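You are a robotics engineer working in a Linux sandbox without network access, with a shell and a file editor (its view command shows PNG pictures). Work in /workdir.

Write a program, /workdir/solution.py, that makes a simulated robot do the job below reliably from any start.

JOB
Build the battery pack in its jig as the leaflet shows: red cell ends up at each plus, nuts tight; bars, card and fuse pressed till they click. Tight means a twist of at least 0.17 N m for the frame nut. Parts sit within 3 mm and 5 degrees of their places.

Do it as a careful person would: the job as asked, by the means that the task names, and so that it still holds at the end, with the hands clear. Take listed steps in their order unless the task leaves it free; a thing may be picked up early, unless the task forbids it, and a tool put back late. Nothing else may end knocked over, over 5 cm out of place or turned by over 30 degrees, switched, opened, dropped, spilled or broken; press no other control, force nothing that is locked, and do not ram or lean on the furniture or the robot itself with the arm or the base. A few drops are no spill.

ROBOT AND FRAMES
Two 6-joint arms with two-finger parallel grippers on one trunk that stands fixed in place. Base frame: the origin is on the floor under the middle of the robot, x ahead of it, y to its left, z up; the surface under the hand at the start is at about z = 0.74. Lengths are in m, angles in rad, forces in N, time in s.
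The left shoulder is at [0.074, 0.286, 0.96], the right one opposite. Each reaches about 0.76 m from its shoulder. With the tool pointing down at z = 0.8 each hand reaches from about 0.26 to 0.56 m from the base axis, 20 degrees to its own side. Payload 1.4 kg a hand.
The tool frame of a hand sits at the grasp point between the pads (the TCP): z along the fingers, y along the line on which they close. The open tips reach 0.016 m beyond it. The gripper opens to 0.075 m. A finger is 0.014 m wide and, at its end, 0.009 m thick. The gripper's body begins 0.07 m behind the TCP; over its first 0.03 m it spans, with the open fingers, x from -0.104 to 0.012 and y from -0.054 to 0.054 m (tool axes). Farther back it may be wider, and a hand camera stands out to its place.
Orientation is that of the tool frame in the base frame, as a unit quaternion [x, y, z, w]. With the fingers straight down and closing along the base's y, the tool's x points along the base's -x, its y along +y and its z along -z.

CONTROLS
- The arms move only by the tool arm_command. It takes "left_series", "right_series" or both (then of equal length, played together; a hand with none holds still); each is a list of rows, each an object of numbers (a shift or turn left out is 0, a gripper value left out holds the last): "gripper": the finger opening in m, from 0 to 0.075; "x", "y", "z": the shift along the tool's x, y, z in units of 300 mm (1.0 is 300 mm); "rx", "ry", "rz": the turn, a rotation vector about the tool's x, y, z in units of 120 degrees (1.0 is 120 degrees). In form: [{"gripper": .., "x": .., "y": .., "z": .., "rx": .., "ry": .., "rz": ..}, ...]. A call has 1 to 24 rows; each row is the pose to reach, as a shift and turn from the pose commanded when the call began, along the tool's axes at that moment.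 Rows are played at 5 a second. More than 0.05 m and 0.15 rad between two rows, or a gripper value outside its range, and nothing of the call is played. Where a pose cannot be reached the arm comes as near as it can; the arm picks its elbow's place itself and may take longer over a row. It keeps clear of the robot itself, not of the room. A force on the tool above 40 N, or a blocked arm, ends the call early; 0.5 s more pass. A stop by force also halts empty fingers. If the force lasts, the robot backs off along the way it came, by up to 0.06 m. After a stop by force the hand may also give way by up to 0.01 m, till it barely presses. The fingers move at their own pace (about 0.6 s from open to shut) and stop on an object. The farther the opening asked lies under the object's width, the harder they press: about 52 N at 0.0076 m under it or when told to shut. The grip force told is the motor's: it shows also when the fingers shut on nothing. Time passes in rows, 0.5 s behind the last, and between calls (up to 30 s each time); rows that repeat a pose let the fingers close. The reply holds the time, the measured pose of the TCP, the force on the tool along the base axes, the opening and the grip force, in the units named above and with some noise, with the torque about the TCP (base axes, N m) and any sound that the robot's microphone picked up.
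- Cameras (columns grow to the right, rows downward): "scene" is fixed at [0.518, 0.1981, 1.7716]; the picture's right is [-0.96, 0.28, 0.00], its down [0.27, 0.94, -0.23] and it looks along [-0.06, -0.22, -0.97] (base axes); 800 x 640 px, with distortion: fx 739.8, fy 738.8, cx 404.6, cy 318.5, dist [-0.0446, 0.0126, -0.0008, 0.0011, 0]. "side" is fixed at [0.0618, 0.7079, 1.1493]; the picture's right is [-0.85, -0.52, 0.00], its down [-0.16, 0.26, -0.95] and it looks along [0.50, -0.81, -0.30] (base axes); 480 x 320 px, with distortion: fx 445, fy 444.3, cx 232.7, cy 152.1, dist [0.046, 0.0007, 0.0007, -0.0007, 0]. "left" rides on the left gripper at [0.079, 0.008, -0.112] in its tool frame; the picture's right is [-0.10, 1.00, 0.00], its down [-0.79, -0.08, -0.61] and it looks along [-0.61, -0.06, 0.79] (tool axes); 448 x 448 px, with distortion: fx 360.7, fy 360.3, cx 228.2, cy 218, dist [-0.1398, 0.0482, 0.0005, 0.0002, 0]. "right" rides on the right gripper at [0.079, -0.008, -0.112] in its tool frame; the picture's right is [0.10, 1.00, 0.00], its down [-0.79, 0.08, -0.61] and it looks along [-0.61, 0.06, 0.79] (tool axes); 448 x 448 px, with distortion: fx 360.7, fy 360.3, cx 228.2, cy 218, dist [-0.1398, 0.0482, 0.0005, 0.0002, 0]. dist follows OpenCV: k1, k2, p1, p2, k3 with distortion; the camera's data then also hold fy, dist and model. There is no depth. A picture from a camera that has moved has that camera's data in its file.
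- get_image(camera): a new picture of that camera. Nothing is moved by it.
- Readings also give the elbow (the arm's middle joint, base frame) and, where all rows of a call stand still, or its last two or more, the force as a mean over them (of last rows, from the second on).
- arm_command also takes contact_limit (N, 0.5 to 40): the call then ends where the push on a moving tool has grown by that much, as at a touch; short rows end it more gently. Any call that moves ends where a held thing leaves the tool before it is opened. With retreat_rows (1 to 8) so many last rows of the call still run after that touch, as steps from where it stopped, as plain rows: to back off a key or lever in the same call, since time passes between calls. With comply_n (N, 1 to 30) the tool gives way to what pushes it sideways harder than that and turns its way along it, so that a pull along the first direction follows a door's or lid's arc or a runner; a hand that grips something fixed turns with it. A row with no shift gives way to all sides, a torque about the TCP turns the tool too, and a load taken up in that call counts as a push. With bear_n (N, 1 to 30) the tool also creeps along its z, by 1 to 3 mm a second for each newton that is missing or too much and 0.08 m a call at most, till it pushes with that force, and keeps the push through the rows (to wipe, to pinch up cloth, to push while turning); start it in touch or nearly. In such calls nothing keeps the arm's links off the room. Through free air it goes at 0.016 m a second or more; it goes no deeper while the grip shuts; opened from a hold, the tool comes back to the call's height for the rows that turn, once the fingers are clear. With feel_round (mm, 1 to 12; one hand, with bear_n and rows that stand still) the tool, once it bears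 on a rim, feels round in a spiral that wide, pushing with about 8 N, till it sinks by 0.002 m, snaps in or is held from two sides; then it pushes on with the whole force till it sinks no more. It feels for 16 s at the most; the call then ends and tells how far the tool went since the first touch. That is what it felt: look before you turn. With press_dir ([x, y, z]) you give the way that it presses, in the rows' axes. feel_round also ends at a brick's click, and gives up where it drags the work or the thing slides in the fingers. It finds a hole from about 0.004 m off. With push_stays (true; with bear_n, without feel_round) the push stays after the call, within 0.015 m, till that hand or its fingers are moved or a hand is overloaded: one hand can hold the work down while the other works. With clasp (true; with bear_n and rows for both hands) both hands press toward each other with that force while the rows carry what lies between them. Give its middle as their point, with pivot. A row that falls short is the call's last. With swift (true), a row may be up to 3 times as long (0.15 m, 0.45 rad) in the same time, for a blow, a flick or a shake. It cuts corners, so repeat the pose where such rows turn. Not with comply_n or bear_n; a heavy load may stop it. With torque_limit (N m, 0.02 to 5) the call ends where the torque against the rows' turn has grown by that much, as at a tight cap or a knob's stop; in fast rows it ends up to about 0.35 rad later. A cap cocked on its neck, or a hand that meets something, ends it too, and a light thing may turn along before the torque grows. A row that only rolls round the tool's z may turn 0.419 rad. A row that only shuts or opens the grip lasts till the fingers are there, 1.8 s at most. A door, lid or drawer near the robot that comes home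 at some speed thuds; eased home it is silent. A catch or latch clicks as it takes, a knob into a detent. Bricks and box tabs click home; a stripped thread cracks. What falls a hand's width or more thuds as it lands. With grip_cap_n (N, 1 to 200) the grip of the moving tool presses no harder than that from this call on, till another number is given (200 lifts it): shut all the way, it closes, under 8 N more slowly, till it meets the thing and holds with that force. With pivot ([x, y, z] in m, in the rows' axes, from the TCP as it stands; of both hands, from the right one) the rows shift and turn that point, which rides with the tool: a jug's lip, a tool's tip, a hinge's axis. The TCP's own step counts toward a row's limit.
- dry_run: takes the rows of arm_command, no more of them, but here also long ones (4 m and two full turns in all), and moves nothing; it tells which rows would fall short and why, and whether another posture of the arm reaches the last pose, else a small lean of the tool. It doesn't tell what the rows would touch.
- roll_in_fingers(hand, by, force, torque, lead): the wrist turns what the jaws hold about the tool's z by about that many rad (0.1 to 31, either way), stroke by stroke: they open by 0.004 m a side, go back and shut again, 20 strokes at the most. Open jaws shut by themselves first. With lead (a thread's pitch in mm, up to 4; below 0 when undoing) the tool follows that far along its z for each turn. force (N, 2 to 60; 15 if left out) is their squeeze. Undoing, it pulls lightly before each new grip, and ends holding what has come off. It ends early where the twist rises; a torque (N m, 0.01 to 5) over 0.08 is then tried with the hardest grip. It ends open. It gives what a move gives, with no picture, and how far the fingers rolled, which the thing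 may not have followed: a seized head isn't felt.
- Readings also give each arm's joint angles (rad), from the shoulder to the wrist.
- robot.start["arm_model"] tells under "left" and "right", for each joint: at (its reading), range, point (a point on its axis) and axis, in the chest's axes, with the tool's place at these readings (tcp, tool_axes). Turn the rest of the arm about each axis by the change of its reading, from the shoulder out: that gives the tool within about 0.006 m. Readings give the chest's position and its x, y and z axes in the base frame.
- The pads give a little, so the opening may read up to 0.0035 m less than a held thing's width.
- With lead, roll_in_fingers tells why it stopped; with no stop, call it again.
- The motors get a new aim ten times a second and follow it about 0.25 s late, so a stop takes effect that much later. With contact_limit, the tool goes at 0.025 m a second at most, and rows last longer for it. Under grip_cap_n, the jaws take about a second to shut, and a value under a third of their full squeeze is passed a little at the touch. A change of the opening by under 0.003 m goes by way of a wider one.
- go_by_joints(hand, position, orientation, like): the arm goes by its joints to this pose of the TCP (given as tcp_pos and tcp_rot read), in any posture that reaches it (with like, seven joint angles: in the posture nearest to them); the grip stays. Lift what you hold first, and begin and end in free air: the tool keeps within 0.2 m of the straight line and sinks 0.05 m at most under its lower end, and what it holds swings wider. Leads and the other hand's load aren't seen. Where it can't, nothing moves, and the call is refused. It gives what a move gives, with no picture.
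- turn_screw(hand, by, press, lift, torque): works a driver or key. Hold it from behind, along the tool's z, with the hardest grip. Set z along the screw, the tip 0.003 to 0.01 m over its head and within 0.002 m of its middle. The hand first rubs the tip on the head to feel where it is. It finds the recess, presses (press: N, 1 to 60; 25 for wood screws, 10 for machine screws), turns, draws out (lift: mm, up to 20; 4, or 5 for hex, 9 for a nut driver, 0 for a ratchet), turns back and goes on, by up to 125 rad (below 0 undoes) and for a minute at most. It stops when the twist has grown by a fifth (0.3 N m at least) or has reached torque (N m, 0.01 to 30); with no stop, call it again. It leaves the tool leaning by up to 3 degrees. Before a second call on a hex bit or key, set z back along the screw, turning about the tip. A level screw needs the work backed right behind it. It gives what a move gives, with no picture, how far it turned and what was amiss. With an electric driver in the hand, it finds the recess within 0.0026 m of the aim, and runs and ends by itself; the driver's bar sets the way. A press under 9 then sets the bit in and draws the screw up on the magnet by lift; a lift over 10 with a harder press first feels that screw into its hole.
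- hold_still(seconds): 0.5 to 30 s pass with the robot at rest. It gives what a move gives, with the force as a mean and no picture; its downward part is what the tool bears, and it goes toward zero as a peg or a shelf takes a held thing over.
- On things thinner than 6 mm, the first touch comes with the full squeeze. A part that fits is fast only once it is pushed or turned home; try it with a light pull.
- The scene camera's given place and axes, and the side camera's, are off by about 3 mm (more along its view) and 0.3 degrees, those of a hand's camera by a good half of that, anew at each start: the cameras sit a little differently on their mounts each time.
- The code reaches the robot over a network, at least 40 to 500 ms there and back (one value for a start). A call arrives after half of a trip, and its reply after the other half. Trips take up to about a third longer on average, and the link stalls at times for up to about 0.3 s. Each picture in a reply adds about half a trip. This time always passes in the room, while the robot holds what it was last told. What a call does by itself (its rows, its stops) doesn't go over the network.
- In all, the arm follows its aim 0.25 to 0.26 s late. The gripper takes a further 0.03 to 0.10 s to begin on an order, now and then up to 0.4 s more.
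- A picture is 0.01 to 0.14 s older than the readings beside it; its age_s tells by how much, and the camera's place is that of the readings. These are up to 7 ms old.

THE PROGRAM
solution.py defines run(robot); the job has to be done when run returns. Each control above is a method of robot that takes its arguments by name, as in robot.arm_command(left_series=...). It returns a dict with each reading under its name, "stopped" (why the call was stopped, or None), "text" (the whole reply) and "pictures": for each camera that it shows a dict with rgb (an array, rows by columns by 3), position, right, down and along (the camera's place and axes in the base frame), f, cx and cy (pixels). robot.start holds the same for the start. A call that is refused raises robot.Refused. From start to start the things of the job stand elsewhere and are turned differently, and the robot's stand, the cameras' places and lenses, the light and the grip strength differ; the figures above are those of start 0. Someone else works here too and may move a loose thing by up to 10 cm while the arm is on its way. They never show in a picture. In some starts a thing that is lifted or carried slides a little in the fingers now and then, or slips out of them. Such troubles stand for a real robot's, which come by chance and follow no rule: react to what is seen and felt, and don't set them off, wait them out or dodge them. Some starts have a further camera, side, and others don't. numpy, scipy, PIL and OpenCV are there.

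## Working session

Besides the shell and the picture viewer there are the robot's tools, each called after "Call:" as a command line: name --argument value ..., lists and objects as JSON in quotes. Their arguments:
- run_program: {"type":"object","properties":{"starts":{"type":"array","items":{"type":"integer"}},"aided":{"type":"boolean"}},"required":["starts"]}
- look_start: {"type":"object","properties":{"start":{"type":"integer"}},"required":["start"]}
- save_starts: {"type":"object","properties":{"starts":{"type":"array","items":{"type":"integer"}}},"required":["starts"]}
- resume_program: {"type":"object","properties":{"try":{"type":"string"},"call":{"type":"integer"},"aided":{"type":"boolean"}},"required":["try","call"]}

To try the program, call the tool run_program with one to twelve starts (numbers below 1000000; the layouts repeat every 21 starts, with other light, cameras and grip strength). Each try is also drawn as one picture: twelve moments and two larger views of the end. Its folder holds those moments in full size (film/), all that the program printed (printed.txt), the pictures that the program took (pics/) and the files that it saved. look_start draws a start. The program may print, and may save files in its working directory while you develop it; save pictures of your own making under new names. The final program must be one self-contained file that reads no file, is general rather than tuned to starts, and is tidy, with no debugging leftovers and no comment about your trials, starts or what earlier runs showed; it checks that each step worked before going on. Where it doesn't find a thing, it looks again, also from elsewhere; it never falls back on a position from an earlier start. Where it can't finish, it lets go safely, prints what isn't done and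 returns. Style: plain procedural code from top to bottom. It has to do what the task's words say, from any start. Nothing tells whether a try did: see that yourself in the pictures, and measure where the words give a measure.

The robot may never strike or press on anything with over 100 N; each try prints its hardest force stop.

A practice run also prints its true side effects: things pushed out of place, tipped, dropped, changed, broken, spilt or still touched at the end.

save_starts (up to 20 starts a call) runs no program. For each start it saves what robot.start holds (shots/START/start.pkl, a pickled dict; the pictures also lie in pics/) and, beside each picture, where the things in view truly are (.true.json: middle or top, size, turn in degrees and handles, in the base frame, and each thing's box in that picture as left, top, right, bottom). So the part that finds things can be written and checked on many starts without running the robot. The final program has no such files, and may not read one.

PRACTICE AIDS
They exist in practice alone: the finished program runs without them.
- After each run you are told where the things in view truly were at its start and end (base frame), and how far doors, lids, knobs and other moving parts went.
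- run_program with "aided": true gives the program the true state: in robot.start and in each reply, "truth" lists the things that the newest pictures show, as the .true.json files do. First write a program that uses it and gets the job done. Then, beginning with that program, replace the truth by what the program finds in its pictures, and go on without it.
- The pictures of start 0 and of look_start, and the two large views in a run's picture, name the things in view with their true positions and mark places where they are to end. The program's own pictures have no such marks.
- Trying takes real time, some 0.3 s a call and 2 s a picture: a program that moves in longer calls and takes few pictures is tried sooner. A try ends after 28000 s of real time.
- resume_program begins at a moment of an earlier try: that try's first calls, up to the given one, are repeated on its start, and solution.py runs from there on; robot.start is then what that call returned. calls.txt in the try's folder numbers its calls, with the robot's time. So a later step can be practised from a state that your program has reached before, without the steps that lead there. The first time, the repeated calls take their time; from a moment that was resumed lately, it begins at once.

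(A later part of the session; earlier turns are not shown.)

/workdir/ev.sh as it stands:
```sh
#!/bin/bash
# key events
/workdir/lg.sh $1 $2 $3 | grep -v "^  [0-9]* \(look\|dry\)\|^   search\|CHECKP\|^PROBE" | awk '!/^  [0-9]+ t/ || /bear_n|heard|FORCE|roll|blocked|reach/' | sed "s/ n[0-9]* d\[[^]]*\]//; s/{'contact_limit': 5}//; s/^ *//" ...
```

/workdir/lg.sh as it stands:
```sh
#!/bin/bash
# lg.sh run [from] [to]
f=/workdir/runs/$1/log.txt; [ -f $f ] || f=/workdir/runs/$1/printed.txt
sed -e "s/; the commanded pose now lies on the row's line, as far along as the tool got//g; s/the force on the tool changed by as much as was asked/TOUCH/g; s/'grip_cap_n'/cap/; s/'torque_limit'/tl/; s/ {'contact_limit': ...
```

Call:
run_program --starts '[306,307,308,309,310,311,312,313,314,320,323,326]'

```text
start 306: the program ran to its end; ended at 1446 s after 797 calls; force stops 0; side effects: none; picture: runs/033_start306/film.png
truly, at the start (base frame, m): 
truly, at the end (base frame, m): lower cell frame middle [0.421, -0.129, 0.796], turned -90.0 degrees; lithium cell middle [0.434, -0.073, 0.788], turned -12.0 degrees; lithium cell middle [0.434, -0.14, 0.788], turned -104.0 degrees; lithium cell middle [0.434, -0.117, 0.788], turned -30.0 degrees; lithium cell middle [0.434, -0.207, 0.788], turned -15.0 degrees; lithium cell middle [0.434, -0.051, 0.788], turned 15.0 degrees; lithium cell middle [0.434, -0.162, 0.788], turned 29.0 degrees; lithium cell middle [0.434, -0.095, 0.788], turned 14.0 degrees; lithium cell middle [0.434, -0.185, 0.788], turned 0.0 degrees; upper cell frame middle [0.434, -0.129, 0.819], turned -90.0 degrees; frame nut middle [0.434, -0.237, 0.834], turned -77.0 degrees; frame nut middle [0.434, -0.021, 0.834], turned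 153.0 degrees; red link bar middle [0.434, -0.062, 0.83], turned -91.0 degrees; yellow link bar middle [0.434, -0.129, 0.83], turned -90.0 degrees; blue link bar middle [0.434, -0.196, 0.83], turned 90.0 degrees; protection card middle [0.402, -0.164, 0.776], turned -91.0 degrees
hold 148, plus 45, plus 35, plus 37, plus 39, minu 50, minu 34, minu 36, minu 38, fram 48, nut 339, nut 271, blue 35, yell 38, red  115, card 40, fuse 91 | NOT DONE: [] real 2676

start 307: the program ran to its end; ended at 1468 s after 797 calls; force stops 0; side effects: none; picture: runs/033_start307/film.png
truly, at the start (base frame, m): 
truly, at the end (base frame, m): lower cell frame middle [0.371, -0.13, 0.796], turned -90.0 degrees; lithium cell middle [0.384, -0.074, 0.788], turned -172.0 degrees; lithium cell middle [0.383, -0.164, 0.788], turned -105.0 degrees; lithium cell middle [0.384, -0.119, 0.788], turned -15.0 degrees; lithium cell middle [0.383, -0.208, 0.788], turned -15.0 degrees; lithium cell middle [0.384, -0.051, 0.788], turned -177.0 degrees; lithium cell middle [0.384, -0.141, 0.788], turned 51.0 degrees; lithium cell middle [0.384, -0.096, 0.788], turned 0.0 degrees; lithium cell middle [0.383, -0.186, 0.788], turned 0.0 degrees; upper cell frame middle [0.383, -0.13, 0.819], turned -90.0 degrees; frame nut middle [0.384, -0.022, 0.834], turned 117.0 degrees; frame nut middle [0.383, -0.238, 0.834], turned 29.0 degrees; red link bar middle [0.384, -0.063, 0.83], turned -91.0 degrees; yellow link bar middle [0.383, -0.13, 0.83], turned 90.0 degrees; blue link bar middle [0.383, -0.197, 0.83], turned 90.0 degrees; protection card middle [0.352, -0.165, 0.776], turned -90.0 degrees
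hold 124, plus 44, plus 43, plus 178, plus 36, minu 56, minu 37, minu 40, minu 34, fram 43, nut 275, nut 255, blue 72, yell 38, red  57, card 50, fuse 82 | NOT DONE: [] real 2700

start 308: the program ran to its end; ended at 1329 s after 726 calls; force stops 0; side effects: none; picture: runs/033_start308/film.png
truly, at the start (base frame, m): 
truly, at the end (base frame, m): lower cell frame middle [0.321, -0.129, 0.796], turned -90.0 degrees; lithium cell middle [0.334, -0.074, 0.788], turned -14.0 degrees; lithium cell middle [0.334, -0.163, 0.788], turned -15.0 degrees; lithium cell middle [0.334, -0.208, 0.788], turned 1.0 degrees; lithium cell middle [0.334, -0.185, 0.788], turned -15.0 degrees; lithium cell middle [0.334, -0.051, 0.788], turned 105.0 degrees; lithium cell middle [0.334, -0.141, 0.788], turned -90.0 degrees; lithium cell middle [0.334, -0.096, 0.788], turned -45.0 degrees; lithium cell middle [0.334, -0.118, 0.788], turned 0.0 degrees; upper cell frame middle [0.334, -0.13, 0.819], turned -90.0 degrees; frame nut middle [0.334, -0.237, 0.834], turned 61.0 degrees; frame nut middle [0.334, -0.021, 0.834], turned -90.0 degrees; red link bar middle [0.334, -0.062, 0.83], turned 90.0 degrees; yellow link bar middle [0.334, -0.13, 0.83], turned 90.0 degrees; blue link bar middle [0.334, -0.197, 0.83], turned -90.0 degrees; protection card middle [0.302, -0.164, 0.776], turned -90.0 degrees
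hold 102, plus 39, plus 34, plus 31, plus 34, minu 34, minu 40, minu 32, minu 52, fram 76, nut 258, nut 272, blue 34, yell 32, red  34, card 56, fuse 162 | NOT DONE: [] real 2537

start 309: the program ran to its end; ended at 1390 s after 796 calls; force stops 0; side effects: none; picture: runs/033_start309/film.png
truly, at the start (base frame, m): 
truly, at the end (base frame, m): lower cell frame middle [0.421, 0.021, 0.796], turned -90.0 degrees; lithium cell middle [0.434, 0.1, 0.788], turned 122.0 degrees; lithium cell middle [0.434, -0.013, 0.788], turned -30.0 degrees; lithium cell middle [0.434, 0.032, 0.788], turned -45.0 degrees; lithium cell middle [0.434, -0.057, 0.788], turned -45.0 degrees; lithium cell middle [0.434, 0.077, 0.788], turned 104.0 degrees; lithium cell middle [0.434, 0.01, 0.788], turned -75.0 degrees; lithium cell middle [0.434, 0.055, 0.788], turned -31.0 degrees; lithium cell middle [0.434, -0.035, 0.788], turned -15.0 degrees; upper cell frame middle [0.434, 0.021, 0.819], turned -90.0 degrees; frame nut middle [0.434, 0.129, 0.834], turned 124.0 degrees; frame nut middle [0.434, -0.087, 0.834], turned 121.0 degrees; red link bar middle [0.434, 0.088, 0.83], turned 89.0 degrees; yellow link bar middle [0.434, 0.021, 0.83], turned 90.0 degrees; blue link bar middle [0.434, -0.046, 0.83], turned 89.0 degrees; protection card middle [0.402, -0.014, 0.776], turned -90.0 degrees
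hold 123, plus 36, plus 59, plus 36, plus 35, minu 65, minu 38, minu 32, minu 64, fram 68, nut 225, nut 263, blue 40, yell 36, red  108, card 65, fuse 91 | NOT DONE: [] real 2645

start 310: the program ran to its end; ended at 2170 s after 997 calls; force stops 0; side effects: none; picture: runs/033_start310/film.png
truly, at the start (base frame, m): 
truly, at the end (base frame, m): lower cell frame middle [0.369, 0.071, 0.796], turned -90.0 degrees; lithium cell middle [0.383, 0.149, 0.788], turned -150.0 degrees; lithium cell middle [0.382, 0.06, 0.788], turned -75.0 degrees; lithium cell middle [0.383, 0.082, 0.788], turned -30.0 degrees; lithium cell middle [0.382, -0.008, 0.788], turned -149.0 degrees; lithium cell middle [0.383, 0.127, 0.788], turned -131.0 degrees; lithium cell middle [0.382, 0.037, 0.788], turned -149.0 degrees; lithium cell middle [0.383, 0.105, 0.788], turned -30.0 degrees; lithium cell middle [0.382, 0.015, 0.788], turned -15.0 degrees; upper cell frame middle [0.383, 0.071, 0.819], turned -90.0 degrees; frame nut middle [0.383, 0.179, 0.834], turned -139.0 degrees; frame nut middle [0.382, -0.037, 0.834], turned 5.0 degrees; red link bar middle [0.383, 0.138, 0.83], turned 90.0 degrees; yellow link bar middle [0.383, 0.071, 0.83], turned 90.0 degrees; blue link bar middle [0.382, 0.004, 0.83], turned -90.0 degrees; protection card middle [0.35, 0.036, 0.776], turned -90.0 degrees
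hold 124, plus 46, plus 51, plus 41, plus 40, minu 42, minu 39, minu 62, minu 78, fram 41, nut 254, nut 302, blue 37, yell 36, red  240, card 58, CAP | NOT DONE: ['fuse'] real 3604

start 311: the program ran to its end; ended at 1896 s after 835 calls; force stops 0; side effects: none; picture: runs/033_start311/film.png
truly, at the start (base frame, m): 
truly, at the end (base frame, m): lower cell frame middle [0.37, 0.021, 0.796], turned -90.0 degrees; lithium cell middle [0.383, 0.009, 0.788], turned -167.0 degrees; lithium cell middle [0.382, -0.013, 0.788], turned 79.0 degrees; lithium cell middle [0.382, 0.032, 0.788], turned -30.0 degrees; lithium cell middle [0.382, -0.058, 0.788], turned -31.0 degrees; lithium cell middle [0.383, 0.099, 0.788], turned 38.0 degrees; lithium cell middle [0.383, 0.077, 0.788], turned -139.0 degrees; lithium cell middle [0.383, 0.054, 0.788], turned -30.0 degrees; lithium cell middle [0.382, -0.036, 0.788], turned -15.0 degrees; upper cell frame middle [0.383, 0.02, 0.819], turned -90.0 degrees; frame nut middle [0.382, -0.087, 0.834], turned 166.0 degrees; frame nut middle [0.383, 0.129, 0.834], turned 60.0 degrees; red link bar middle [0.366, 0.22, 0.748], turned 83.0 degrees; yellow link bar middle [0.612, 0.028, 0.748], turned -82.0 degrees; blue link bar middle [0.382, -0.047, 0.83], turned -91.0 degrees; protection card middle [0.5, -0.263, 0.763], turned -90.0 degrees
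hold 126, plus 42, plus 44, plus 40, plus 44, minu 34, minu 34, minu 35, minu 34, fram 117, nut 254, nut 260, blue 65 | NOT DONE: ['yellow bar', 'red bar', 'card', 'fuse'] real 3283

start 312: the program ran to its end; ended at 1471 s after 708 calls; force stops 0; side effects: none; picture: runs/033_start312/film.png
truly, at the start (base frame, m): 
truly, at the end (base frame, m): lower cell frame middle [0.42, -0.029, 0.796], turned -90.0 degrees; lithium cell middle [0.433, 0.049, 0.788], turned -4.0 degrees; lithium cell middle [0.432, -0.063, 0.788], turned 150.0 degrees; lithium cell middle [0.433, -0.018, 0.788], turned -15.0 degrees; lithium cell middle [0.432, -0.107, 0.788], turned -15.0 degrees; lithium cell middle [0.433, 0.027, 0.788], turned 0.0 degrees; lithium cell middle [0.432, -0.04, 0.788], turned -56.0 degrees; lithium cell middle [0.433, 0.004, 0.788], turned -15.0 degrees; lithium cell middle [0.432, -0.085, 0.788], turned 0.0 degrees; upper cell frame middle [0.432, -0.029, 0.819], turned -90.0 degrees; frame nut middle [0.433, 0.079, 0.834], turned 48.0 degrees; frame nut middle [0.432, -0.137, 0.834], turned -103.0 degrees; red link bar middle [0.433, 0.038, 0.83], turned -91.0 degrees; yellow link bar middle [0.432, -0.029, 0.83], turned -90.0 degrees; blue link bar middle [0.432, -0.096, 0.83], turned 89.0 degrees; protection card middle [0.401, -0.064, 0.776], turned -91.0 degrees
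hold 134, plus 47, plus 42, plus 39, plus 39, minu 44, minu 46, minu 57, minu 44, fram 50, nut 258, nut 297, blue 39, yell 45, red  68, card 82, fuse 132 | NOT DONE: [] real 2632

start 313: the program ran to its end; ended at 1364 s after 706 calls; force stops 0; side effects: none; picture: runs/033_start313/film.png
truly, at the start (base frame, m): 
truly, at the end (base frame, m): lower cell frame middle [0.369, -0.079, 0.796], turned -90.0 degrees; lithium cell middle [0.383, -0.024, 0.788], turned 26.0 degrees; lithium cell middle [0.382, -0.113, 0.788], turned 121.0 degrees; lithium cell middle [0.382, -0.068, 0.788], turned -14.0 degrees; lithium cell middle [0.382, -0.158, 0.788], turned -14.0 degrees; lithium cell middle [0.382, -0.001, 0.788], turned 15.0 degrees; lithium cell middle [0.382, -0.091, 0.788], turned -25.0 degrees; lithium cell middle [0.382, -0.046, 0.788], turned -14.0 degrees; lithium cell middle [0.382, -0.136, 0.788], turned 0.0 degrees; upper cell frame middle [0.382, -0.079, 0.819], turned -90.0 degrees; frame nut middle [0.383, 0.029, 0.834], turned -140.0 degrees; frame nut middle [0.382, -0.187, 0.834], turned -96.0 degrees; red link bar middle [0.382, -0.012, 0.83], turned -90.0 degrees; yellow link bar middle [0.382, -0.079, 0.83], turned -90.0 degrees; blue link bar middle [0.382, -0.147, 0.83], turned -91.0 degrees; protection card middle [0.351, -0.114, 0.776], turned -91.0 degrees
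hold 123, plus 49, plus 37, plus 57, plus 51, minu 44, minu 39, minu 41, minu 35, fram 57, nut 260, nut 266, blue 43, yell 40, red  51, card 39, fuse 124 | NOT DONE: [] real 2534

start 314: the program ran to its end; ended at 1620 s after 744 calls; force stops 0; side effects: none; picture: runs/033_start314/film.png
truly, at the start (base frame, m): 
truly, at the end (base frame, m): lower cell frame middle [0.371, 0.019, 0.796], turned -90.0 degrees; lithium cell middle [0.384, 0.098, 0.788], turned -116.0 degrees; lithium cell middle [0.384, 0.008, 0.788], turned -75.0 degrees; lithium cell middle [0.384, 0.031, 0.788], turned -30.0 degrees; lithium cell middle [0.383, -0.059, 0.788], turned -30.0 degrees; lithium cell middle [0.384, 0.075, 0.788], turned -15.0 degrees; lithium cell middle [0.384, -0.014, 0.788], turned -43.0 degrees; lithium cell middle [0.384, 0.053, 0.788], turned -14.0 degrees; lithium cell middle [0.383, -0.037, 0.788], turned -15.0 degrees; upper cell frame middle [0.384, 0.019, 0.819], turned -90.0 degrees; frame nut middle [0.384, 0.127, 0.834], turned -120.0 degrees; frame nut middle [0.384, -0.089, 0.834], turned 30.0 degrees; red link bar middle [0.384, 0.087, 0.83], turned -90.0 degrees; yellow link bar middle [0.384, 0.019, 0.83], turned -90.0 degrees; blue link bar middle [0.384, -0.048, 0.83], turned 90.0 degrees; protection card middle [0.352, -0.016, 0.776], turned -90.0 degrees
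hold 138, plus 44, plus 51, plus 41, plus 44, minu 46, minu 43, minu 45, minu 38, fram 49, nut 266, nut 292, blue 41, yell 41, red  100, card 83, fuse 250 | NOT DONE: [] real 2762

start 320: the program ran to its end; ended at 1394 s after 731 calls; force stops 0; side effects: none; picture: runs/033_start320/film.png
truly, at the start (base frame, m): 
truly, at the end (base frame, m): lower cell frame middle [0.37, -0.079, 0.796], turned -90.0 degrees; lithium cell middle [0.384, -0.023, 0.788], turned -14.0 degrees; lithium cell middle [0.383, -0.113, 0.788], turned -15.0 degrees; lithium cell middle [0.383, -0.068, 0.788], turned -15.0 degrees; lithium cell middle [0.383, -0.158, 0.788], turned -15.0 degrees; lithium cell middle [0.384, -0.001, 0.788], turned 53.0 degrees; lithium cell middle [0.383, -0.091, 0.788], turned -75.0 degrees; lithium cell middle [0.384, -0.046, 0.788], turned -15.0 degrees; lithium cell middle [0.383, -0.135, 0.788], turned 0.0 degrees; upper cell frame middle [0.383, -0.079, 0.819], turned -90.0 degrees; frame nut middle [0.384, 0.029, 0.834], turned -174.0 degrees; frame nut middle [0.383, -0.187, 0.834], turned 160.0 degrees; red link bar middle [0.384, -0.012, 0.83], turned -91.0 degrees; yellow link bar middle [0.383, -0.079, 0.83], turned -90.0 degrees; blue link bar middle [0.382, -0.146, 0.83], turned 90.0 degrees; protection card middle [0.351, -0.114, 0.776], turned -91.0 degrees
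hold 110, plus 44, plus 35, plus 35, plus 34, minu 36, minu 44, minu 33, minu 35, fram 89, nut 256, nut 260, blue 37, yell 78, red  41, card 50, fuse 170 | NOT DONE: [] real 2673

start 323: the program ran to its end; ended at 1831 s after 1010 calls; force stops 0; side effects: pack fuse is still touched; picture: runs/033_start323/film.png
truly, at the start (base frame, m): 
truly, at the end (base frame, m): lower cell frame middle [0.321, -0.129, 0.796], turned -90.0 degrees; lithium cell middle [0.334, -0.073, 0.788], turned -12.0 degrees; lithium cell middle [0.334, -0.163, 0.788], turned -30.0 degrees; lithium cell middle [0.334, -0.118, 0.788], turned -12.0 degrees; lithium cell middle [0.334, -0.207, 0.788], turned -14.0 degrees; lithium cell middle [0.334, -0.051, 0.788], turned -48.0 degrees; lithium cell middle [0.334, -0.141, 0.788], turned -75.0 degrees; lithium cell middle [0.334, -0.095, 0.788], turned 0.0 degrees; lithium cell middle [0.334, -0.185, 0.788], turned -15.0 degrees; upper cell frame middle [0.334, -0.129, 0.819], turned -90.0 degrees; frame nut middle [0.334, -0.021, 0.834], turned -153.0 degrees; frame nut middle [0.334, -0.237, 0.834], turned 65.0 degrees; red link bar middle [0.334, -0.062, 0.83], turned -90.0 degrees; yellow link bar middle [0.334, -0.129, 0.83], turned 90.0 degrees; blue link bar middle [0.334, -0.196, 0.83], turned 90.0 degrees; protection card middle [0.302, -0.164, 0.776], turned -90.0 degrees
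hold 175, plus 66, plus 36, plus 36, plus 31, minu 35, minu 32, minu 32, minu 31, fram 38, nut 260, nut 223, blue 84, yell 39, red  39, card 74, CAP | NOT DONE: ['fuse'] real 3615

start 326: the program ran to its end; ended at 1570 s after 860 calls; force stops 0; side effects: none; picture: runs/033_start326/film.png
truly, at the start (base frame, m): 
truly, at the end (base frame, m): lower cell frame middle [0.371, -0.029, 0.796], turned -90.0 degrees; lithium cell middle [0.384, 0.027, 0.788], turned -148.0 degrees; lithium cell middle [0.384, -0.04, 0.788], turned -75.0 degrees; lithium cell middle [0.384, -0.018, 0.788], turned -14.0 degrees; lithium cell middle [0.384, -0.108, 0.788], turned -31.0 degrees; lithium cell middle [0.384, 0.049, 0.788], turned 176.0 degrees; lithium cell middle [0.384, -0.063, 0.788], turned -76.0 degrees; lithium cell middle [0.384, 0.004, 0.788], turned -14.0 degrees; lithium cell middle [0.384, -0.085, 0.788], turned -12.0 degrees; upper cell frame middle [0.384, -0.029, 0.819], turned -90.0 degrees; frame nut middle [0.384, -0.137, 0.834], turned -132.0 degrees; frame nut middle [0.384, 0.079, 0.834], turned 134.0 degrees; red link bar middle [0.384, 0.038, 0.83], turned -90.0 degrees; yellow link bar middle [0.384, -0.029, 0.83], turned -90.0 degrees; blue link bar middle [0.383, -0.096, 0.83], turned 90.0 degrees; protection card middle [0.352, -0.064, 0.776], turned -90.0 degrees
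hold 157, plus 43, plus 30, plus 34, plus 34, minu 34, minu 36, minu 35, minu 79, fram 87, nut 252, nut 246, blue 37, yell 35, red  170, card 50, fuse 206 | NOT DONE: [] real 2977
```

```bash
cd /workdir; cp -r src src_033; W=170 ./ev.sh 033_start311 | awk '/SEAT blue/{f=1} f' | head -70
```

```text
SEAT blue 65 real 2165
DRAG False yellow bar right [569.5 -249.5 738.7] shift [21.3 127.9 0] z [ 0.5   0.   -0.87] x [-0.87 -0.   -0.5 ]
FETCH yellow bar 0.12
TROUBLE the yellow bar is not where it was
CLEAR HANDS
DRAG False yellow bar right [571.0 -126.2 738.8] shift [0.0 128.0 0] z [ 0.5   0.06 -0.87] x [-0.86 -0.1  -0.5 ]
PICK w16 to holder lean 0.00 yellow bar left at[570.5 -2.4 738.8] cost 8.2 legs 1 pitch 50/50 pad[0.0 28.0 17.5]
LOSE yellow bar [570.5 -2.4 738.8]
TROUBLE the yellow bar is not where it was
CLEAR HANDS
DRAG False yellow bar right [569.8 -45.3 738.7] shift [0.0 88.0 0] z [ 0.5   0.01 -0.87] x [-0.87 -0.01 -0.5 ]
FETCH yellow bar 0.32
LOSE yellow bar [580.0 29.8 740.8]
TROUBLE the fingers missed the yellow bar
CLEAR HANDS
FETCH yellow bar 0.22
TROUBLE the yellow bar is not where it was
CLEAR HANDS
DRAG True yellow bar right [564.2 23.0 746.6] shift [-22.9 -1.6 0] z [ 0.56  0.32 -0.77] x [-0.66 -0.38 -0.64]
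688 t1420 r got[-2.6 8.8 -2.1] F[3.5 1.6 7.2] gap0.0 {'bear_n': 6} 
DRAG True yellow bar left [571.9 33.2 746.3] shift [-22.9 -1.6 0] z [ 0.63 -0.11 -0.77] x [-0.75  0.13 -0.64]
702 t1470 l got[-0.6 -11.0 -4.0] F[2.2 -0.8 7.4] gap0.0 {'bear_n': 6} 
DRAG True yellow bar right [575.2 30.6 746.4] shift [-23.0 -1.1 0] z [ 0.56  0.32 -0.77] x [-0.66 -0.38 -0.64]
716 t1524 r got[-2.6 8.7 -3.5] F[3.3 1.4 7.6] gap0.0 {'bear_n': 6} 
DRAG True yellow bar left [582.5 35.0 746.2] shift [-22.9 -1.6 0] z [ 0.63  0.11 -0.77] x [-0.75 -0.13 -0.64]
729 t1573 l got[-5.1 -5.2 -5.6] F[2.5 -1.1 7.8] gap0.0 {'bear_n': 6} 
DRAG True yellow bar right [584.9 33.9 746.2] shift [-22.9 -2.3 0] z [ 0.56  0.32 -0.77] x [-0.66 -0.38 -0.64]
742 t1622 r got[-1.1 8.2 -3.3] F[3.3 1.8 6.9] gap0.0 {'bear_n': 6} 
DRAG True yellow bar right [593.5 41.7 746.1] shift [-22.9 -2.2 0] z [ 0.66  0.38 -0.64] x [-0.56 -0.32 -0.77]
756 t1662 r got[-6.9 3.1 4.8] F[6.6 2.9 9.8] gap0.0 {'bear_n': 6} 
DRAG True yellow bar left [591.9 42.3 746.1] shift [-22.9 -1.9 0] z [ 0.75  0.13 -0.64] x [-0.63 -0.11 -0.77]
770 t1708 l got[-2.4 -4.8 -9.0] F[5.0 -0.1 8.1] gap0.0 {'bear_n': 6} 
DRAG True yellow bar left [581.3 37.0 746.2] shift [-22.8 -3.2 0] z [ 0.63  0.11 -0.77] x [-0.75 -0.13 -0.64]
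785 t1745 l got[-3.7 -6.3 -4.7] F[2.9 -1.8 7.3] gap0.0 {'bear_n': 6} 
DRAG True yellow bar right [584.5 33.7 746.2] shift [-22.8 -3.2 0] z [ 0.56  0.32 -0.77] x [-0.66 -0.38 -0.64]
799 t1793 r got[-3.9 6.9 -2.4] F[3.3 1.6 7.5] gap0.0 {'bear_n': 6} 
DRAG True yellow bar left [592.3 43.0 746.0] shift [-22.8 -3.4 0] z [ 0.75  0.13 -0.64] x [-0.63 -0.11 -0.77]
814 t1841 l got[-1.5 -4.8 -8.9] F[4.9 1.0 7.7] gap0.0 {'bear_n': 6} 
DRAG True yellow bar left [582.2 35.6 746.1] shift [-22.8 -3.3 0] z [ 0.63  0.11 -0.77] x [-0.75 -0.13 -0.64]
828 t1878 l got[-4.8 -5.8 -3.7] F[2.5 -0.6 8.4] gap0.0 {'bear_n': 6} 
Not done: yellow bar, red bar, card, fuse
hold 126, plus 42, plus 44, plus 40, plus 44, minu 34, minu 34, minu 35, minu 34, fram 117, nut 254, nut 260, blue 65 | NOT DONE: ['yellow bar', 'red bar', 'card', 'fuse'
```

```bash
cd /workdir && W=170 ./ev.sh 033_start310 | awk '/SEAT card/{f=1} f' | head -90
```

```text
SEAT card 58 real 2734
PICK w28 to node lean 0.00 fuse left at[461.5 45.6 745.5] cost 21.5 legs 2 pitch 0/0 pad[5.2 0 26.0]
PUT fuse [330.8 270.8 745.6]
lower fuse [-0.4 1.0 10.0] -> [0.3 0.7 -1.0][-0.1 0.2 0.3]
PICK w28 to holder lean 0.00 fuse right at[330.8 270.5 745.7] cost 11.4 legs 1 pitch 55/-35 pad[7.6 0 26.0]
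AIM [-1.2 0] 11.2
SLID fuse 1.4
lower fuse [-0.8 -0.1 13.5] -> [2.9 0.1 9.8][0.0 -1.5 -0.5]
in? True fuse out 9.0 [3.0 2.4 8.7][-0.1 -4.2 -0.1]
790 t1607 r got[-2.7 -4.3 -5.5] F[0.6 1.5 7.2] gap27.7 {'bear_n': 20, 'feel_round': 3}  right hand out of reach, approached as far as the arm can: row 10
bear_down fuse [3.0 2.4 8.7] -> [5.6 -0.1 6.8][2.4 -10.0 -0.8]
in? False fuse out 8.0 [5.6 -0.1 6.8][2.4 -10.0 -0.8]
PICK w28 to holder lean 0.00 fuse right at[352.7 128.7 766.4] cost 7.2 legs 1 pitch 65/55 pad[3.0 0 26.0]
LOSE fuse [352.6 128.7 766.4]
TROUBLE the fuse is not where it was
CLEAR HANDS
in? False fuse out 73.0 [0.5 -14.9 71.0][-1.0 -129.6 -12.0]
PICK w28 to node lean 0.00 fuse right at[347.8 113.6 830.6] cost 21.0 legs 2 pitch 29/-10 pad[-5.2 0 22.0]
TROUBLE the fuse is not where it was
CLEAR HANDS
in? False fuse out -2.9 [-50.5 -29.1 -3.9][-75.8 1.7 -160.5]
PICK w28 to holder lean 0.17 fuse right at[297.0 98.9 755.9] cost 21.4 legs 1 pitch 19/70 pad[-7.6 0 26.0]
TROUBLE the fuse is not where it was
CLEAR HANDS
in? True fuse out -2.7 [-0.8 0 -2.9][-0.9 -0.8 179.8]
THUMB fuse left z [-0. -0. -1.] x [-0.  1. -0.]
820 t1690 l got[-0.4 1.0 -3.6] F[-3.3 -2.2 24.9] gap0.0 {'bear_n': 25} 
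TROUBLE the fuse is not fast in its place
CLEAR HANDS
in? False fuse out 8.1 [2.3 -7.2 4.5][0.4 26.3 177.1]
PICK w28 to holder lean 0.00 fuse right at[350.0 121.3 764.0] cost 8.4 legs 1 pitch 55/55 pad[-5.2 0 26.0]
LOSE fuse [349.7 121.1 764.1]
TROUBLE the fuse is not where it was
CLEAR HANDS
in? True fuse out -1.8 [-1.5 -1.2 -1.9][-0.9 0.1 179.9]
THUMB fuse left z [ 0. -0. -1.] x [-0.  1. -0.]
TROUBLE the fuse is not where it was
CLEAR HANDS
in? False fuse out -1.6 [-13.9 4.9 -1.7][-1.1 0 178.8]
PICK w28 to holder lean 0.00 fuse right at[332.8 133.2 758.1] cost 12.9 legs 1 pitch -36/-35 pad[-7.6 0 26.0]
LOSE fuse [324.1 134.3 758.8]
TROUBLE the fingers missed the fuse
CLEAR HANDS
in? False fuse out 85.5 [1.7 -19.8 78.8][-135.7 -25.6 62.2]
FETCH fuse 0
LOSE fuse [347.9 108.6 838.7]
TROUBLE the fuse is not where it was
CLEAR HANDS
in? False fuse out 0.1 [-5.0 -1.7 -0.3][5.7 0.6 179.6]
PICK w28 to holder lean 0.00 fuse right at[340.6 126.6 759.6] cost 8.1 legs 1 pitch 51/55 pad[-3.0 0 26.0]
AIM [-1.2 0] 11.2
TROUBLE the fuse has shifted too far in the fingers
CLEAR HANDS
PUT fuse [497.1 -204.7 747.0]
AIM [-1.2 0] 12.2
TROUBLE the fuse has shifted too far in the fingers
PUT fuse [497.1 -204.7 747.0]
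AIM [-1.2 0] 11.2
TROUBLE the fuse has shifted too far in the fingers
LOSE fuse [498.0 -202.7 747.7]
in? False fuse out 16.4 [-22.3 66.6 12.3][-91.2 69.8 42.9]
FETCH fuse 0
LOSE fuse [324.6 195.3 771.9]
TROUBLE the fuse is not where it was
CLEAR HANDS
in? False fuse out 4.6 [37.7 -170.5 4.2][69.8 -69.1 70.0]
PICK w28 to holder lean 0.00 fuse right at[385.2 -41.6 763.2] cost 10.0 legs 1 pitch 55/-35 pad[5.2 0 26.0]
LOSE fuse [379.8 -44.7 762.7]
TROUBLE the fingers missed the fuse
CLEAR HANDS
hold 124, plus 46, plus 51, plus 41, plus 40, minu 42, minu 39, minu 62, minu 78, fram 41, nut 254, nut 302, blue 37, yell 36, red  240, card 58, CAP | NOT DONE: ['fuse']
```

```bash
cd /workdir && W=170 ./ev.sh 033_start323 | awk '/SEAT card/{f=1} f' | head -110
```

```text
SEAT card 74 real 2380
PICK w28 to card rack lean -0.17 fuse right at[381.4 -270.9 743.4] cost 34.1 legs 1 pitch -25/65 pad[7.6 0 22.0]
PUT fuse [444.8 -406.6 744.7]
AIM [-1.2 0] 12.2
lower fuse [-1.6 0.1 15.6] -> [0.9 -1.4 5.9][-0.5 9.2 0.3]
in? True fuse out 6.6 [2.0 -1.6 6.0][-0.5 8.9 0.3]
PICK w9 to holder lean -0.17 fuse right at[444.3 -408.3 745.1] cost 48.2 legs 1 pitch 5/5 pad[0.0 0 26.0]
AIM [0.0 0] 12.2
lower fuse [1.0 0.1 14.5] -> [1.6 0.5 12.6][0.0 -9.9 -0.1]
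731 t1327 r got[-0.5 0 -1.1] F[1.7 1.4 8.4] gap7.7 {'bear_n': 8, 'feel_round': 4}   [0.0002, 0.0001, -0.0003]
bear_down fuse [1.6 0.5 12.6] -> [3.1 2.1 12.2][0.2 -12.4 0.2]
in? False fuse out 14.7 [2.6 0.5 14.0][0.1 -11.7 0]
AIM [0.0 0] 13.7
lower fuse [0.8 -0.5 16.4] -> [1.0 -1.4 13.8][-0.4 -9.7 -0.1]
744 t1357 r got[-0.4 0 -1.5] F[-0.2 0.2 9.1] gap7.7 {'bear_n': 8, 'feel_round': 4}   [0.0005, -0.0003, -0.0001]
bear_down fuse [1.0 -1.4 13.8] -> [4.2 0.1 12.6][-0.5 -12.4 0.3]
in? False fuse out 15.2 [3.2 -1.1 14.5][-0.4 -11.8 0.2]
AIM [-1.3 0] 14.2
lower fuse [-0.2 0.5 16.5] -> [0.4 0.6 14.0][0.3 -10.0 0.2]
759 t1389 r got[-0.5 0.8 -1.3] F[0.5 0.9 8.6] gap7.7 {'bear_n': 8, 'feel_round': 4}   [0.0004, -0.0001, -0.0001]
bear_down fuse [0.4 0.6 14.0] -> [4.1 2.3 13.3][-0.3 -12.4 0.4]
in? False fuse out 15.1 [3.6 0.3 14.3][-0.4 -12.0 0.3]
AIM [1.3 0] 14.2
TROUBLE the right hand is held up
CLEAR HANDS
PUT fuse [444.8 -406.6 744.8]
AIM [0.0 0] 11.2
lower fuse [0.3 0.1 12.9] -> [0 1.1 -0.3][0.2 0.6 0.4]
in? True fuse out 0 [0.0 2.6 -0.1][0.3 0.5 0.3]
in? False fuse out -11.2 [145.4 -332.2 -13.3][-1.0 -1.5 -180.0]
PICK w9 to holder lean -0.17 fuse right at[445.1 -405.0 744.0] cost 51.5 legs 1 pitch 16/15 pad[0.0 0 26.0]
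AIM [0.0 0] 12.2
lower fuse [0.6 -0.4 14.9] -> [0.2 -0.5 15.0][-0.1 -9.1 -0.6]
812 t1478 r got[0.2 -2.1 -0.7] F[-4.0 -0.3 7.2] gap7.3 {'bear_n': 8, 'feel_round': 4}   [-0.0001, -0.0013, -0.0001]
bear_down fuse [0.2 -0.5 15.0] -> [0.6 -0.9 14.6][1.1 -9.0 -0.7]
in? False fuse out 16.4 [1.0 -1.7 15.6][1.3 -8.9 -0.7]
AIM [0.0 0] 15.2
TROUBLE the right hand is held up
CLEAR HANDS
PUT fuse [444.9 -406.6 744.9]
AIM [0.0 0] 11.2
lower fuse [-0.1 -0.2 13.1] -> [-0.5 -0.8 3.7][0 -0.2 0]
in? True fuse out 3.5 [-0.5 -0.3 3.4][0.1 -0.2 -0.1]
in? False fuse out -8.6 [143.9 -336.8 -10.9][3.5 0 179.9]
PICK w9 to holder lean -0.27 fuse right at[444.7 -407.3 746.3] cost 55.3 legs 1 pitch 25/25 pad[0.0 0 26.0]
AIM [0.0 0] 12.2
lower fuse [1.7 0.2 15.2] -> [3.2 1.4 13.9][0.5 -16.0 -0.3]
862 t1551 r got[-8.6 -5.8 -2.9] F[-0.8 -0.4 5.3] gap7.3 {'bear_n': 8, 'feel_round': 4}   [-0.0082, -0.0066, -0.0024]
bear_down fuse [3.2 1.4 13.9] -> [-4.7 -3.5 11.5][0.5 -16.3 0.1]
in? False fuse out 10.2 [-1.1 -0.9 9.2][1.0 -17.4 0]
AIM [0.0 0] 12.2
lower fuse [0.8 0 14.2] -> [1.9 0.5 13.9][0.2 -15.7 -0.1]
875 t1574 r got[-7.3 -7.3 -2.3] F[-9.9 -7.4 25.9] gap7.3 {'bear_n': 8, 'feel_round': 4}   [-0.0068, -0.0074, 0]
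bear_down fuse [1.9 0.5 13.9] -> [-3.2 -4.1 12.5][0.9 -15.6 -0.5]
in? False fuse out 11.5 [-0.9 -2.0 10.5][1.1 -16.5 -0.2]
AIM [-1.3 0] 12.2
lower fuse [-0.3 0.8 16.0] -> [0.0 0.8 13.9][0.3 -15.6 0.2]
890 t1605 r got[-3.6 -7.7 -5.0] F[1.7 3.3 -2.0] gap7.3 {'bear_n': 8, 'feel_round': 4}   [-0.0041, -0.007, -0.0047]
bear_down fuse [0.0 0.8 13.9] -> [-4.1 -5.4 9.7][2.1 -16.3 0.2]
in? False fuse out 10.0 [-1.1 -4.9 8.6][2.8 -17.1 0.9]
AIM [1.3 0] 12.2
lower fuse [2.3 -0.6 15.2] -> [2.8 0.1 14.0][-0.5 -15.4 -0.1]
903 t1625 r got[-7.0 -4.4 -1.8] F[-8.0 -5.4 24.2] gap7.3 {'bear_n': 8, 'feel_round': 4}   [-0.0071, -0.0043, -0.0001]
bear_down fuse [2.8 0.1 14.0] -> [-1.5 -2.5 12.4][-0.3 -15.8 -0.2]
in? False fuse out 12.9 [-1.4 -2.8 12.1][-0.4 -15.9 -0.2]
AIM [0.0 1.2] 12.2
lower fuse [1.0 1.6 15.2] -> [3.3 3.5 14.0][0.3 -15.4 0]
918 t1646 r got[-11.8 -6.0 -2.1] F[-8.5 -7.2 24.3] gap7.3 {'bear_n': 8, 'feel_round': 4}   [-0.0111, -0.0064, -0.0002]
bear_down fuse [3.3 3.5 14.0] -> [-4.8 -0.9 13.9][0.4 -16.3 -0.6]
in? False fuse out 13.4 [-3.3 0.5 12.5][0.5 -17.0 0]
AIM [0.0 -1.2] 12.4
lower fuse [2.8 0.3 16.3] -> [4.0 1.1 14.1][0.4 -15.8 0]
934 t1670 r got[-10.0 -2.0 -1.8] F[-4.5 -4.5 18.7] gap7.3 {'bear_n': 8, 'feel_round': 4}   [-0.0092, -0.0026, -0.0002]
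bear_down fuse [4.0 1.1 14.1] -> [-0.5 2.1 14.2][0.9 -17.2 -0.9]
in? False fuse out 13.9 [1.5 3.4 12.8][1.1 -17.7 -0.3]
TROUBLE the fuse does not go into its place
CLEAR HANDS
PUT fuse [444.9 -406.6 745.0]
AIM [0.0 0] 11.2
TROUBLE the fuse has shifted too far in the fingers
PUT fuse [444.9 -406.6 745.0]
AIM [0.0 0] 12.2
TROUBLE the fuse has shifted too far in the fingers
LOSE fuse [445.1 -408.4 753.7]
in? False fuse out -11.1 [146.0 -336.1 -10.9][-0.6 -0.6 179.9]
PICK w9 to holder lean -0.17 fuse right at[445.3 -407.8 745.2] cost 53.8 legs 1 pitch 0/0 pad[0.0 0 29.0]
AIM [0.0 0] 12.2
lower fuse [0.5 0.2 14.3] -> [1.8 -0.5 14.0][-0.6 -9.7 -0.1]
979 t1766 r got[-1.0 0.4 -1.7] F[-1.2 -1.5 8.5] gap7.6 {'bear_n': 8, 'feel_round': 4}   [0.0002, -0.0003, -0.0002]
bear_down fuse [1.8 -0.5 14.0] -> [4.9 0.4 13.7][-1.2 -12.3 -0.1]
in? False fuse out 15.6 [4.4 -0.1 14.7][-1.3 -12.0 0.1]
AIM [0.0 0] 14.6
lower fuse [0.4 0.5 16.2] -> [1.7 0 13.7][-0.1 -10.0 0]
996 t1800 r got[-0.3 0 -1.5] F[0.2 1.5 10.1] gap7.6 {'bear_n': 8, 'feel_round': 4}   [0.0005, -0.0002, -0.0002]
bear_down fuse [1.7 0 13.7] -> [4.3 0.7 13.2][-0.7 -11.9 0.2]
in? False fuse out 15.4 [4.6 -0.5 14.5][-0.8 -11.8 0.4]
AIM [-1.3 0] 14.6
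lower fuse [-0.5 0.1 16.7] -> [0.6 0.3 13.6][0.2 -9.9 -0.4]
1010 t1831 r got[-0.4 -0.3 -1.5] F[-0.5 1.0 9.2] gap7.6 {'bear_n': 8, 'feel_round': 4}   [0.0003, -0.0001, -0.0003]
hold 175, plus 66, plus 36, plus 36, plus 31, minu 35, minu 32, minu 32, minu 31, fram 38, nut 260, nut 223, blue 84, yell 39, red  39, card 74, CAP | NOT DONE: ['fuse'] 
```

```bash
cd /workdir && for r in 306 307 308 309 312 313 314 320 326; do echo "== $r"; W=150 ./ev.sh 033_start$r | awk '/SEAT card/{f=1} f' | grep -v "^CLEAR\|^SEAT card\|^hold\|^The"; done
```

```text
== 306
PICK w28 to node lean 0.00 fuse right at[467.9 -491.7 739.9] cost 16.7 legs 2 pitch 5/5 pad[-5.2 0 22.0]
PUT fuse [360.0 -304.7 739.9]
lower fuse [0.8 0.5 12.1] -> [1.8 0 0.1][0.2 -0.1 0]
PICK w28 to holder lean 0.00 fuse right at[361.5 -304.8 739.9] cost 7.7 legs 1 pitch -25/65 pad[-7.6 0 26.0]
AIM [-1.2 0] 11.2
lower fuse [-1.2 0.6 13.4] -> [0.8 0.7 11.0][0.3 -0.7 -0.3]
in? False fuse out 11.2 [1.3 -0.5 11.1][0.0 -0.8 -0.6]
AIM [-2.4 0] 11.2
lower fuse [-2.1 0.4 13.4] -> [-2.4 -1.6 5.3][-0.4 -0.6 -0.6]
in? True fuse out 6.6 [-3.2 -0.1 6.4][-0.4 -0.6 -0.5]
792 t1436 r got[1.2 -0.6 -8.2] F[-2.7 -2.8 0.7] gap27.3 {'bear_n': 20, 'feel_round': 3} SANK  [0.0006, -0.0011, -0.0073] heard: snap SA
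bear_down fuse [-3.2 -0.1 6.4] -> [0.9 -2.4 -1.9][2.5 -7.8 -1.7]
SEAT fuse 91 real 2669
== 307
PICK w28 to node lean 0.00 fuse right at[490.5 -519.8 747.6] cost 18.4 legs 2 pitch 25/25 pad[-7.6 0 22.0]
PUT fuse [320.0 -384.7 747.6]
lower fuse [0.3 0.8 11.0] -> [0.8 1.8 -0.9][-0.2 0.1 -0.2]
PICK w28 to holder lean 0.00 fuse right at[320.2 -383.1 747.6] cost 7.7 legs 1 pitch -25/65 pad[-7.6 0 26.0]
AIM [-1.2 0] 11.2
lower fuse [-1.3 0.5 13.5] -> [0.8 1.0 6.5][0.4 -0.9 -0.2]
in? True fuse out 6.6 [1.6 0.4 6.4][0.3 -0.8 -0.2]
792 t1459 r got[2.5 -0.2 -8.4] F[-1.8 -0.3 0.1] gap27.6 {'bear_n': 20, 'feel_round': 3} SANK right hand out of reach, approached as f
bear_down fuse [1.6 0.4 6.4] -> [5.1 0.1 -0.2][2.1 -5.4 -1.8]
SEAT fuse 82 real 2692
== 308
PICK w28 to node lean 0.00 fuse right at[557.4 -236.4 746.6] cost 44.3 legs 2 pitch -5/-5 pad[-5.2 0 22.0]
PUT fuse [272.4 -413.3 746.6]
lower fuse [0.4 0.4 11.6] -> [0.8 0.8 -1.1][0.2 0.3 0.3]
PICK w28 to card rack lean 0.17 fuse right at[272.7 -412.8 746.6] cost 33.4 legs 1 pitch -25/65 pad[-7.6 0 22.0]
PUT fuse [448.1 -390.6 747.8]
AIM [-1.2 0] 12.2
lower fuse [-1.8 0.6 14.5] -> [1.9 -0.5 7.1][-0.2 8.6 0.1]
in? True fuse out 8.8 [2.2 -1.2 8.3][-0.2 8.4 0.1]
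PICK w9 to holder lean 0.17 fuse right at[447.7 -391.4 748.4] cost 48.2 legs 1 pitch 5/5 pad[0.0 0 26.0]
AIM [0.0 0] 12.2
lower fuse [0.2 -0.2 14.4] -> [0.1 -1.3 9.3][0.1 -9.6 0]
701 t1292 r got[-0.1 -0.3 -4.2] F[-1.4 2.1 11.2] gap7.5 {'bear_n': 8, 'feel_round': 4}   [-0.0002, 0, -0.0029]
bear_down fuse [0.1 -1.3 9.3] -> [1.7 -1.4 6.3][0.1 -10.8 0.1]
SLID fuse 1.4
in? True fuse out 6.7 [-1.6 -1.0 5.9][1.2 -9.8 0.1]
in? True fuse out 3.6 [-1.2 0.5 3.5][0.6 0.1 0]
THUMB fuse right z [-0.  0. -1.] x [-0. -1. -0.]
718 t1317 r got[0.0 -2.7 -6.2] F[-2.4 3.0 26.0] gap0.0 {'bear_n': 25}  heard: snap
SEAT fuse 162 real 2529
== 309
PICK w28 to node lean 0.00 fuse right at[474.8 -279.9 740.2] cost 16.2 legs 2 pitch 5/5 pad[5.2 0 22.0]
PUT fuse [387.6 -233.3 740.2]
SLID fuse 1.4
lower fuse [-0.5 -0.1 10.0] -> [-0.6 0.6 -1.6][-0.1 0.2 0.1]
PICK w28 to holder lean 0.00 fuse right at[386.2 -232.5 740.2] cost 7.5 legs 1 pitch -20/70 pad[7.6 0 22.0]
AIM [-1.2 0] 11.2
lower fuse [-1.3 0.7 13.4] -> [1.6 -0.5 6.7][0.6 -0.6 -0.4]
in? True fuse out 8.2 [1.2 0.3 7.9][0.8 -0.7 -0.7]
790 t1380 r got[0.5 -0.4 -10.3] F[-1.9 -3.5 3.8] gap27.3 {'bear_n': 20, 'feel_round': 3} SANK  [-0.0007, -0.0003, -0.0074] heard: snap 
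bear_down fuse [1.2 0.3 7.9] -> [3.7 -0.6 -1.4][1.7 -5.8 -1.5]
SEAT fuse 91 real 2637
== 312
PICK w28 to node lean 0.00 fuse right at[541.1 -372.9 742.0] cost 17.9 legs 2 pitch 20/20 pad[-7.6 0 22.0]
PUT fuse [372.4 -333.3 741.9]
lower fuse [1.5 0.5 11.8] -> [2.0 0.1 0.2][0 -0.1 -0.1]
PICK w28 to holder lean 0.00 fuse right at[373.4 -332.7 741.9] cost 7.5 legs 1 pitch -20/70 pad[-7.6 0 22.0]
AIM [-1.2 0] 11.2
lower fuse [-1.2 0.4 13.7] -> [3.1 1.9 11.5][1.0 -1.6 -0.8]
in? False fuse out 12.2 [2.1 2.6 11.9][1.0 -1.5 -0.7]
AIM [-2.4 0] 11.2
lower fuse [-2.5 0.3 13.7] -> [-0.9 0.2 11.5][0.0 -0.4 -0.3]
in? False fuse out 11.8 [-1.7 0.6 11.7][0.1 -0.4 -0.2]
AIM [-0.2 0] 11.2
lower fuse [0.1 0.4 13.8] -> [1.8 0.9 9.0][0.5 -0.3 -0.3]
SLID fuse 6.0
in? True fuse out 8.2 [-0.6 0.2 7.8][0.7 3.7 -0.4]
702 t1458 r got[-3.1 -1.2 -10.2] F[-0.9 -0.9 4.1] gap27.9 {'bear_n': 20, 'feel_round': 3} SANK right hand out of reach, approached as
bear_down fuse [-0.6 0.2 7.8] -> [0.5 -0.2 0.3][0.5 -2.9 -0.5]
SEAT fuse 132 real 2624
== 313
PICK w28 to node lean 0.00 fuse right at[349.6 -280.6 742.2] cost 24.3 legs 2 pitch 5/5 pad[5.2 0 22.0]
PUT fuse [380.0 -375.3 742.2]
SLID fuse 1.4
lower fuse [-0.8 0.2 10.0] -> [-0.6 0.4 -2.3][0.2 -0.1 -0.2]
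PICK w28 to holder lean -0.17 fuse right at[379.8 -374.6 742.2] cost 15.6 legs 1 pitch -15/75 pad[5.2 0 22.0]
AIM [-1.2 0] 12.2
lower fuse [-1.8 -0.3 14.0] -> [-0.3 -1.0 8.6][-0.2 9.3 -0.4]
in? True fuse out 8.2 [-0.2 0 7.6][-0.2 9.5 -0.3]
in? True fuse out 8.4 [-1.9 0.2 7.7][0.6 10.3 -0.4]
THUMB fuse right z [ 0.  0. -1.] x [-0. -1. -0.]
696 t1345 r got[-3.6 -0.3 -1.8] F[1.8 2.8 5.2] gap0.0 {'bear_n': 4} 
698 t1351 r got[0.7 -1.7 -7.6] F[-3.0 -0.2 21.2] gap0.0 {'bear_n': 25}  heard: snap
SEAT fuse 124 real 2526
== 314
DRAG True fuse left [617.5 -28.8 741.2] shift [-106.9 64.1 0] z [ 0.32 -0.56 -0.77] x [-0.38  0.66 -0.64]
646 t1396 l got[-72.5 47.3 -11.4] F[4.8 -5.0 6.6] gap0.0 {'bear_n': 6} 
DRAG True fuse left [612.9 -23.6 741.3] shift [-106.9 64.1 0] z [ 0.32 -0.56 -0.77] x [-0.38  0.66 -0.64]
662 t1443 l got[-74.5 49.5 -9.6] F[4.8 -4.5 5.4] gap0.0 {'bear_n': 6} 
DRAG True fuse left [603.8 -25.4 741.3] shift [-106.2 85.0 0] z [ 0.32 -0.38 -0.87] x [-0.56  0.66 -0.5 ]
685 t1499 l got[-74.2 69.7 -2.6] F[3.9 -2.8 8.8] gap0.0 {'bear_n': 6} 
PICK w28 to node lean 0.00 fuse left at[542.8 34.4 741.4] cost 18.6 legs 2 pitch 30/30 pad[7.6 0 22.0]
PUT fuse [327.6 -253.3 741.3]
SLID fuse 1.4
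lower fuse [0.6 -0.2 11.5] -> [2.0 -1.9 1.9][-0.5 -0.4 0.4]
PICK w28 to holder lean 0.00 fuse right at[329.3 -253.8 741.4] cost 7.8 legs 1 pitch -25/65 pad[7.6 0 26.0]
AIM [-1.2 0] 11.2
SLID fuse 1.4
lower fuse [-1.4 0.3 14.0] -> [2.3 0.2 5.8][0.4 -1.4 -0.6]
in? True fuse out 6.4 [1.4 0.4 6.1][0.6 -1.4 -0.6]
739 t1609 r got[0.7 0 -8.7] F[-1.8 -0.3 1.2] gap27.1 {'bear_n': 20, 'feel_round': 3} SANK right hand out of reach, approached as far as
bear_down fuse [1.4 0.4 6.1] -> [4.9 -0.1 -0.4][1.2 -6.0 -1.6]
SEAT fuse 250 real 2755
== 320
PICK w28 to holder lean 0.27 fuse right at[357.4 -310.9 744.1] cost 23.7 legs 1 pitch -10/80 pad[-5.2 0 26.0]
AIM [-1.2 0] 12.2
lower fuse [-2.3 0.1 14.1] -> [-0.3 0.5 7.9][0.2 14.4 -0.1]
in? True fuse out 9.4 [-0.4 0.1 8.7][0.1 14.7 -0.2]
in? False fuse out 9.8 [-1.9 0.3 9.0][-0.2 15.4 0.4]
PICK w28 to holder lean 0.17 fuse right at[349.4 -41.2 767.2] cost 24.8 legs 1 pitch 59/75 pad[-3.0 0 26.0]
AIM [-1.2 0] 12.2
lower fuse [-1.7 0.3 14.3] -> [-1.2 -0.5 5.6][0 9.3 -0.1]
in? True fuse out 7.7 [-2.1 0.3 7.1][-0.1 9.6 0]
in? True fuse out 7.9 [-1.0 0.3 7.3][-0.3 8.7 0.6]
THUMB fuse left z [ 0. -0. -1.] x [-0.  1. -0.]
699 t1335 l got[-1.7 -1.2 0.1] F[0.6 -3.0 5.0] gap0.3 {'bear_n': 4} 
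702 t1342 l got[1.3 2.1 -5.7] F[-5.9 1.2 25.5] gap0.3 {'bear_n': 25} 
TROUBLE the fuse is not fast in its place
in? True fuse out 3.2 [0.6 0.3 3.1][0 -1.0 0.2]
THUMB fuse right z [-0.  0. -1.] x [-0. -1. -0.]
723 t1381 r got[0.4 -1.6 -5.7] F[-3.1 3.0 25.3] gap0.1 {'bear_n': 25}  heard: snap
SEAT fuse 170 real 2665
== 326
PICK w28 to node lean 0.00 fuse right at[405.2 -357.9 743.6] cost 21.8 legs 2 pitch 5/5 pad[-7.6 0 22.0]
PUT fuse [420.0 -204.7 743.6]
lower fuse [0.6 1.3 12.4] -> [-0.5 1.3 -0.9][0.0 -0.2 -0.2]
PICK w28 to holder lean 0.00 fuse right at[419.2 -204.4 743.6] cost 11.3 legs 1 pitch 50/-40 pad[-7.6 0 26.0]
AIM [-1.2 0] 11.2
SLID fuse 6.0
TROUBLE the fuse has shifted too far in the fingers
PUT fuse [456.0 -5.2 743.7]
SLID fuse 1.4
lower fuse [-0.3 -0.2 8.5] -> [-0.3 -1.3 5.5][-0.7 0.4 -0.5]
in? False fuse out -13.4 [106.7 -25.9 -14.0][57.9 75.8 -58.0]
PICK w28 to holder lean 0.17 fuse right at[456.0 -5.2 743.7] cost 21.7 legs 1 pitch 40/-50 pad[-7.6 0 22.0]
AIM [-1.2 0] 12.2
lower fuse [-1.5 -0.5 14.6] -> [1.2 -0.3 8.9][-0.3 8.2 0]
in? True fuse out 8.7 [-0.9 -0.4 8.1][-0.4 8.4 -0.1]
in? True fuse out 8.6 [-0.6 0 8.2][0 7.7 0]
THUMB fuse left z [ 0. -0. -1.] x [-0.  1. -0.]
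828 t1516 l got[-2.6 -0.9 -0.7] F[1.8 -3.3 6.0] gap0.0 {'bear_n': 4} 
832 t1524 l got[1.4 2.1 -4.6] F[-4.9 3.6 24.0] gap0.0 {'bear_n': 25} 
TROUBLE the fuse is not fast in its place
in? True fuse out 3.2 [0.7 0.2 3.1][0.3 -0.8 0.2]
THUMB fuse right z [ 0.  0. -1.] x [-0. -1. -0.]
852 t1558 r got[0.3 -2.1 -9.4] F[-2.7 2.7 24.8] gap0.1 {'bear_n': 25}  heard: snap
SEAT fuse 206 real 2970
```

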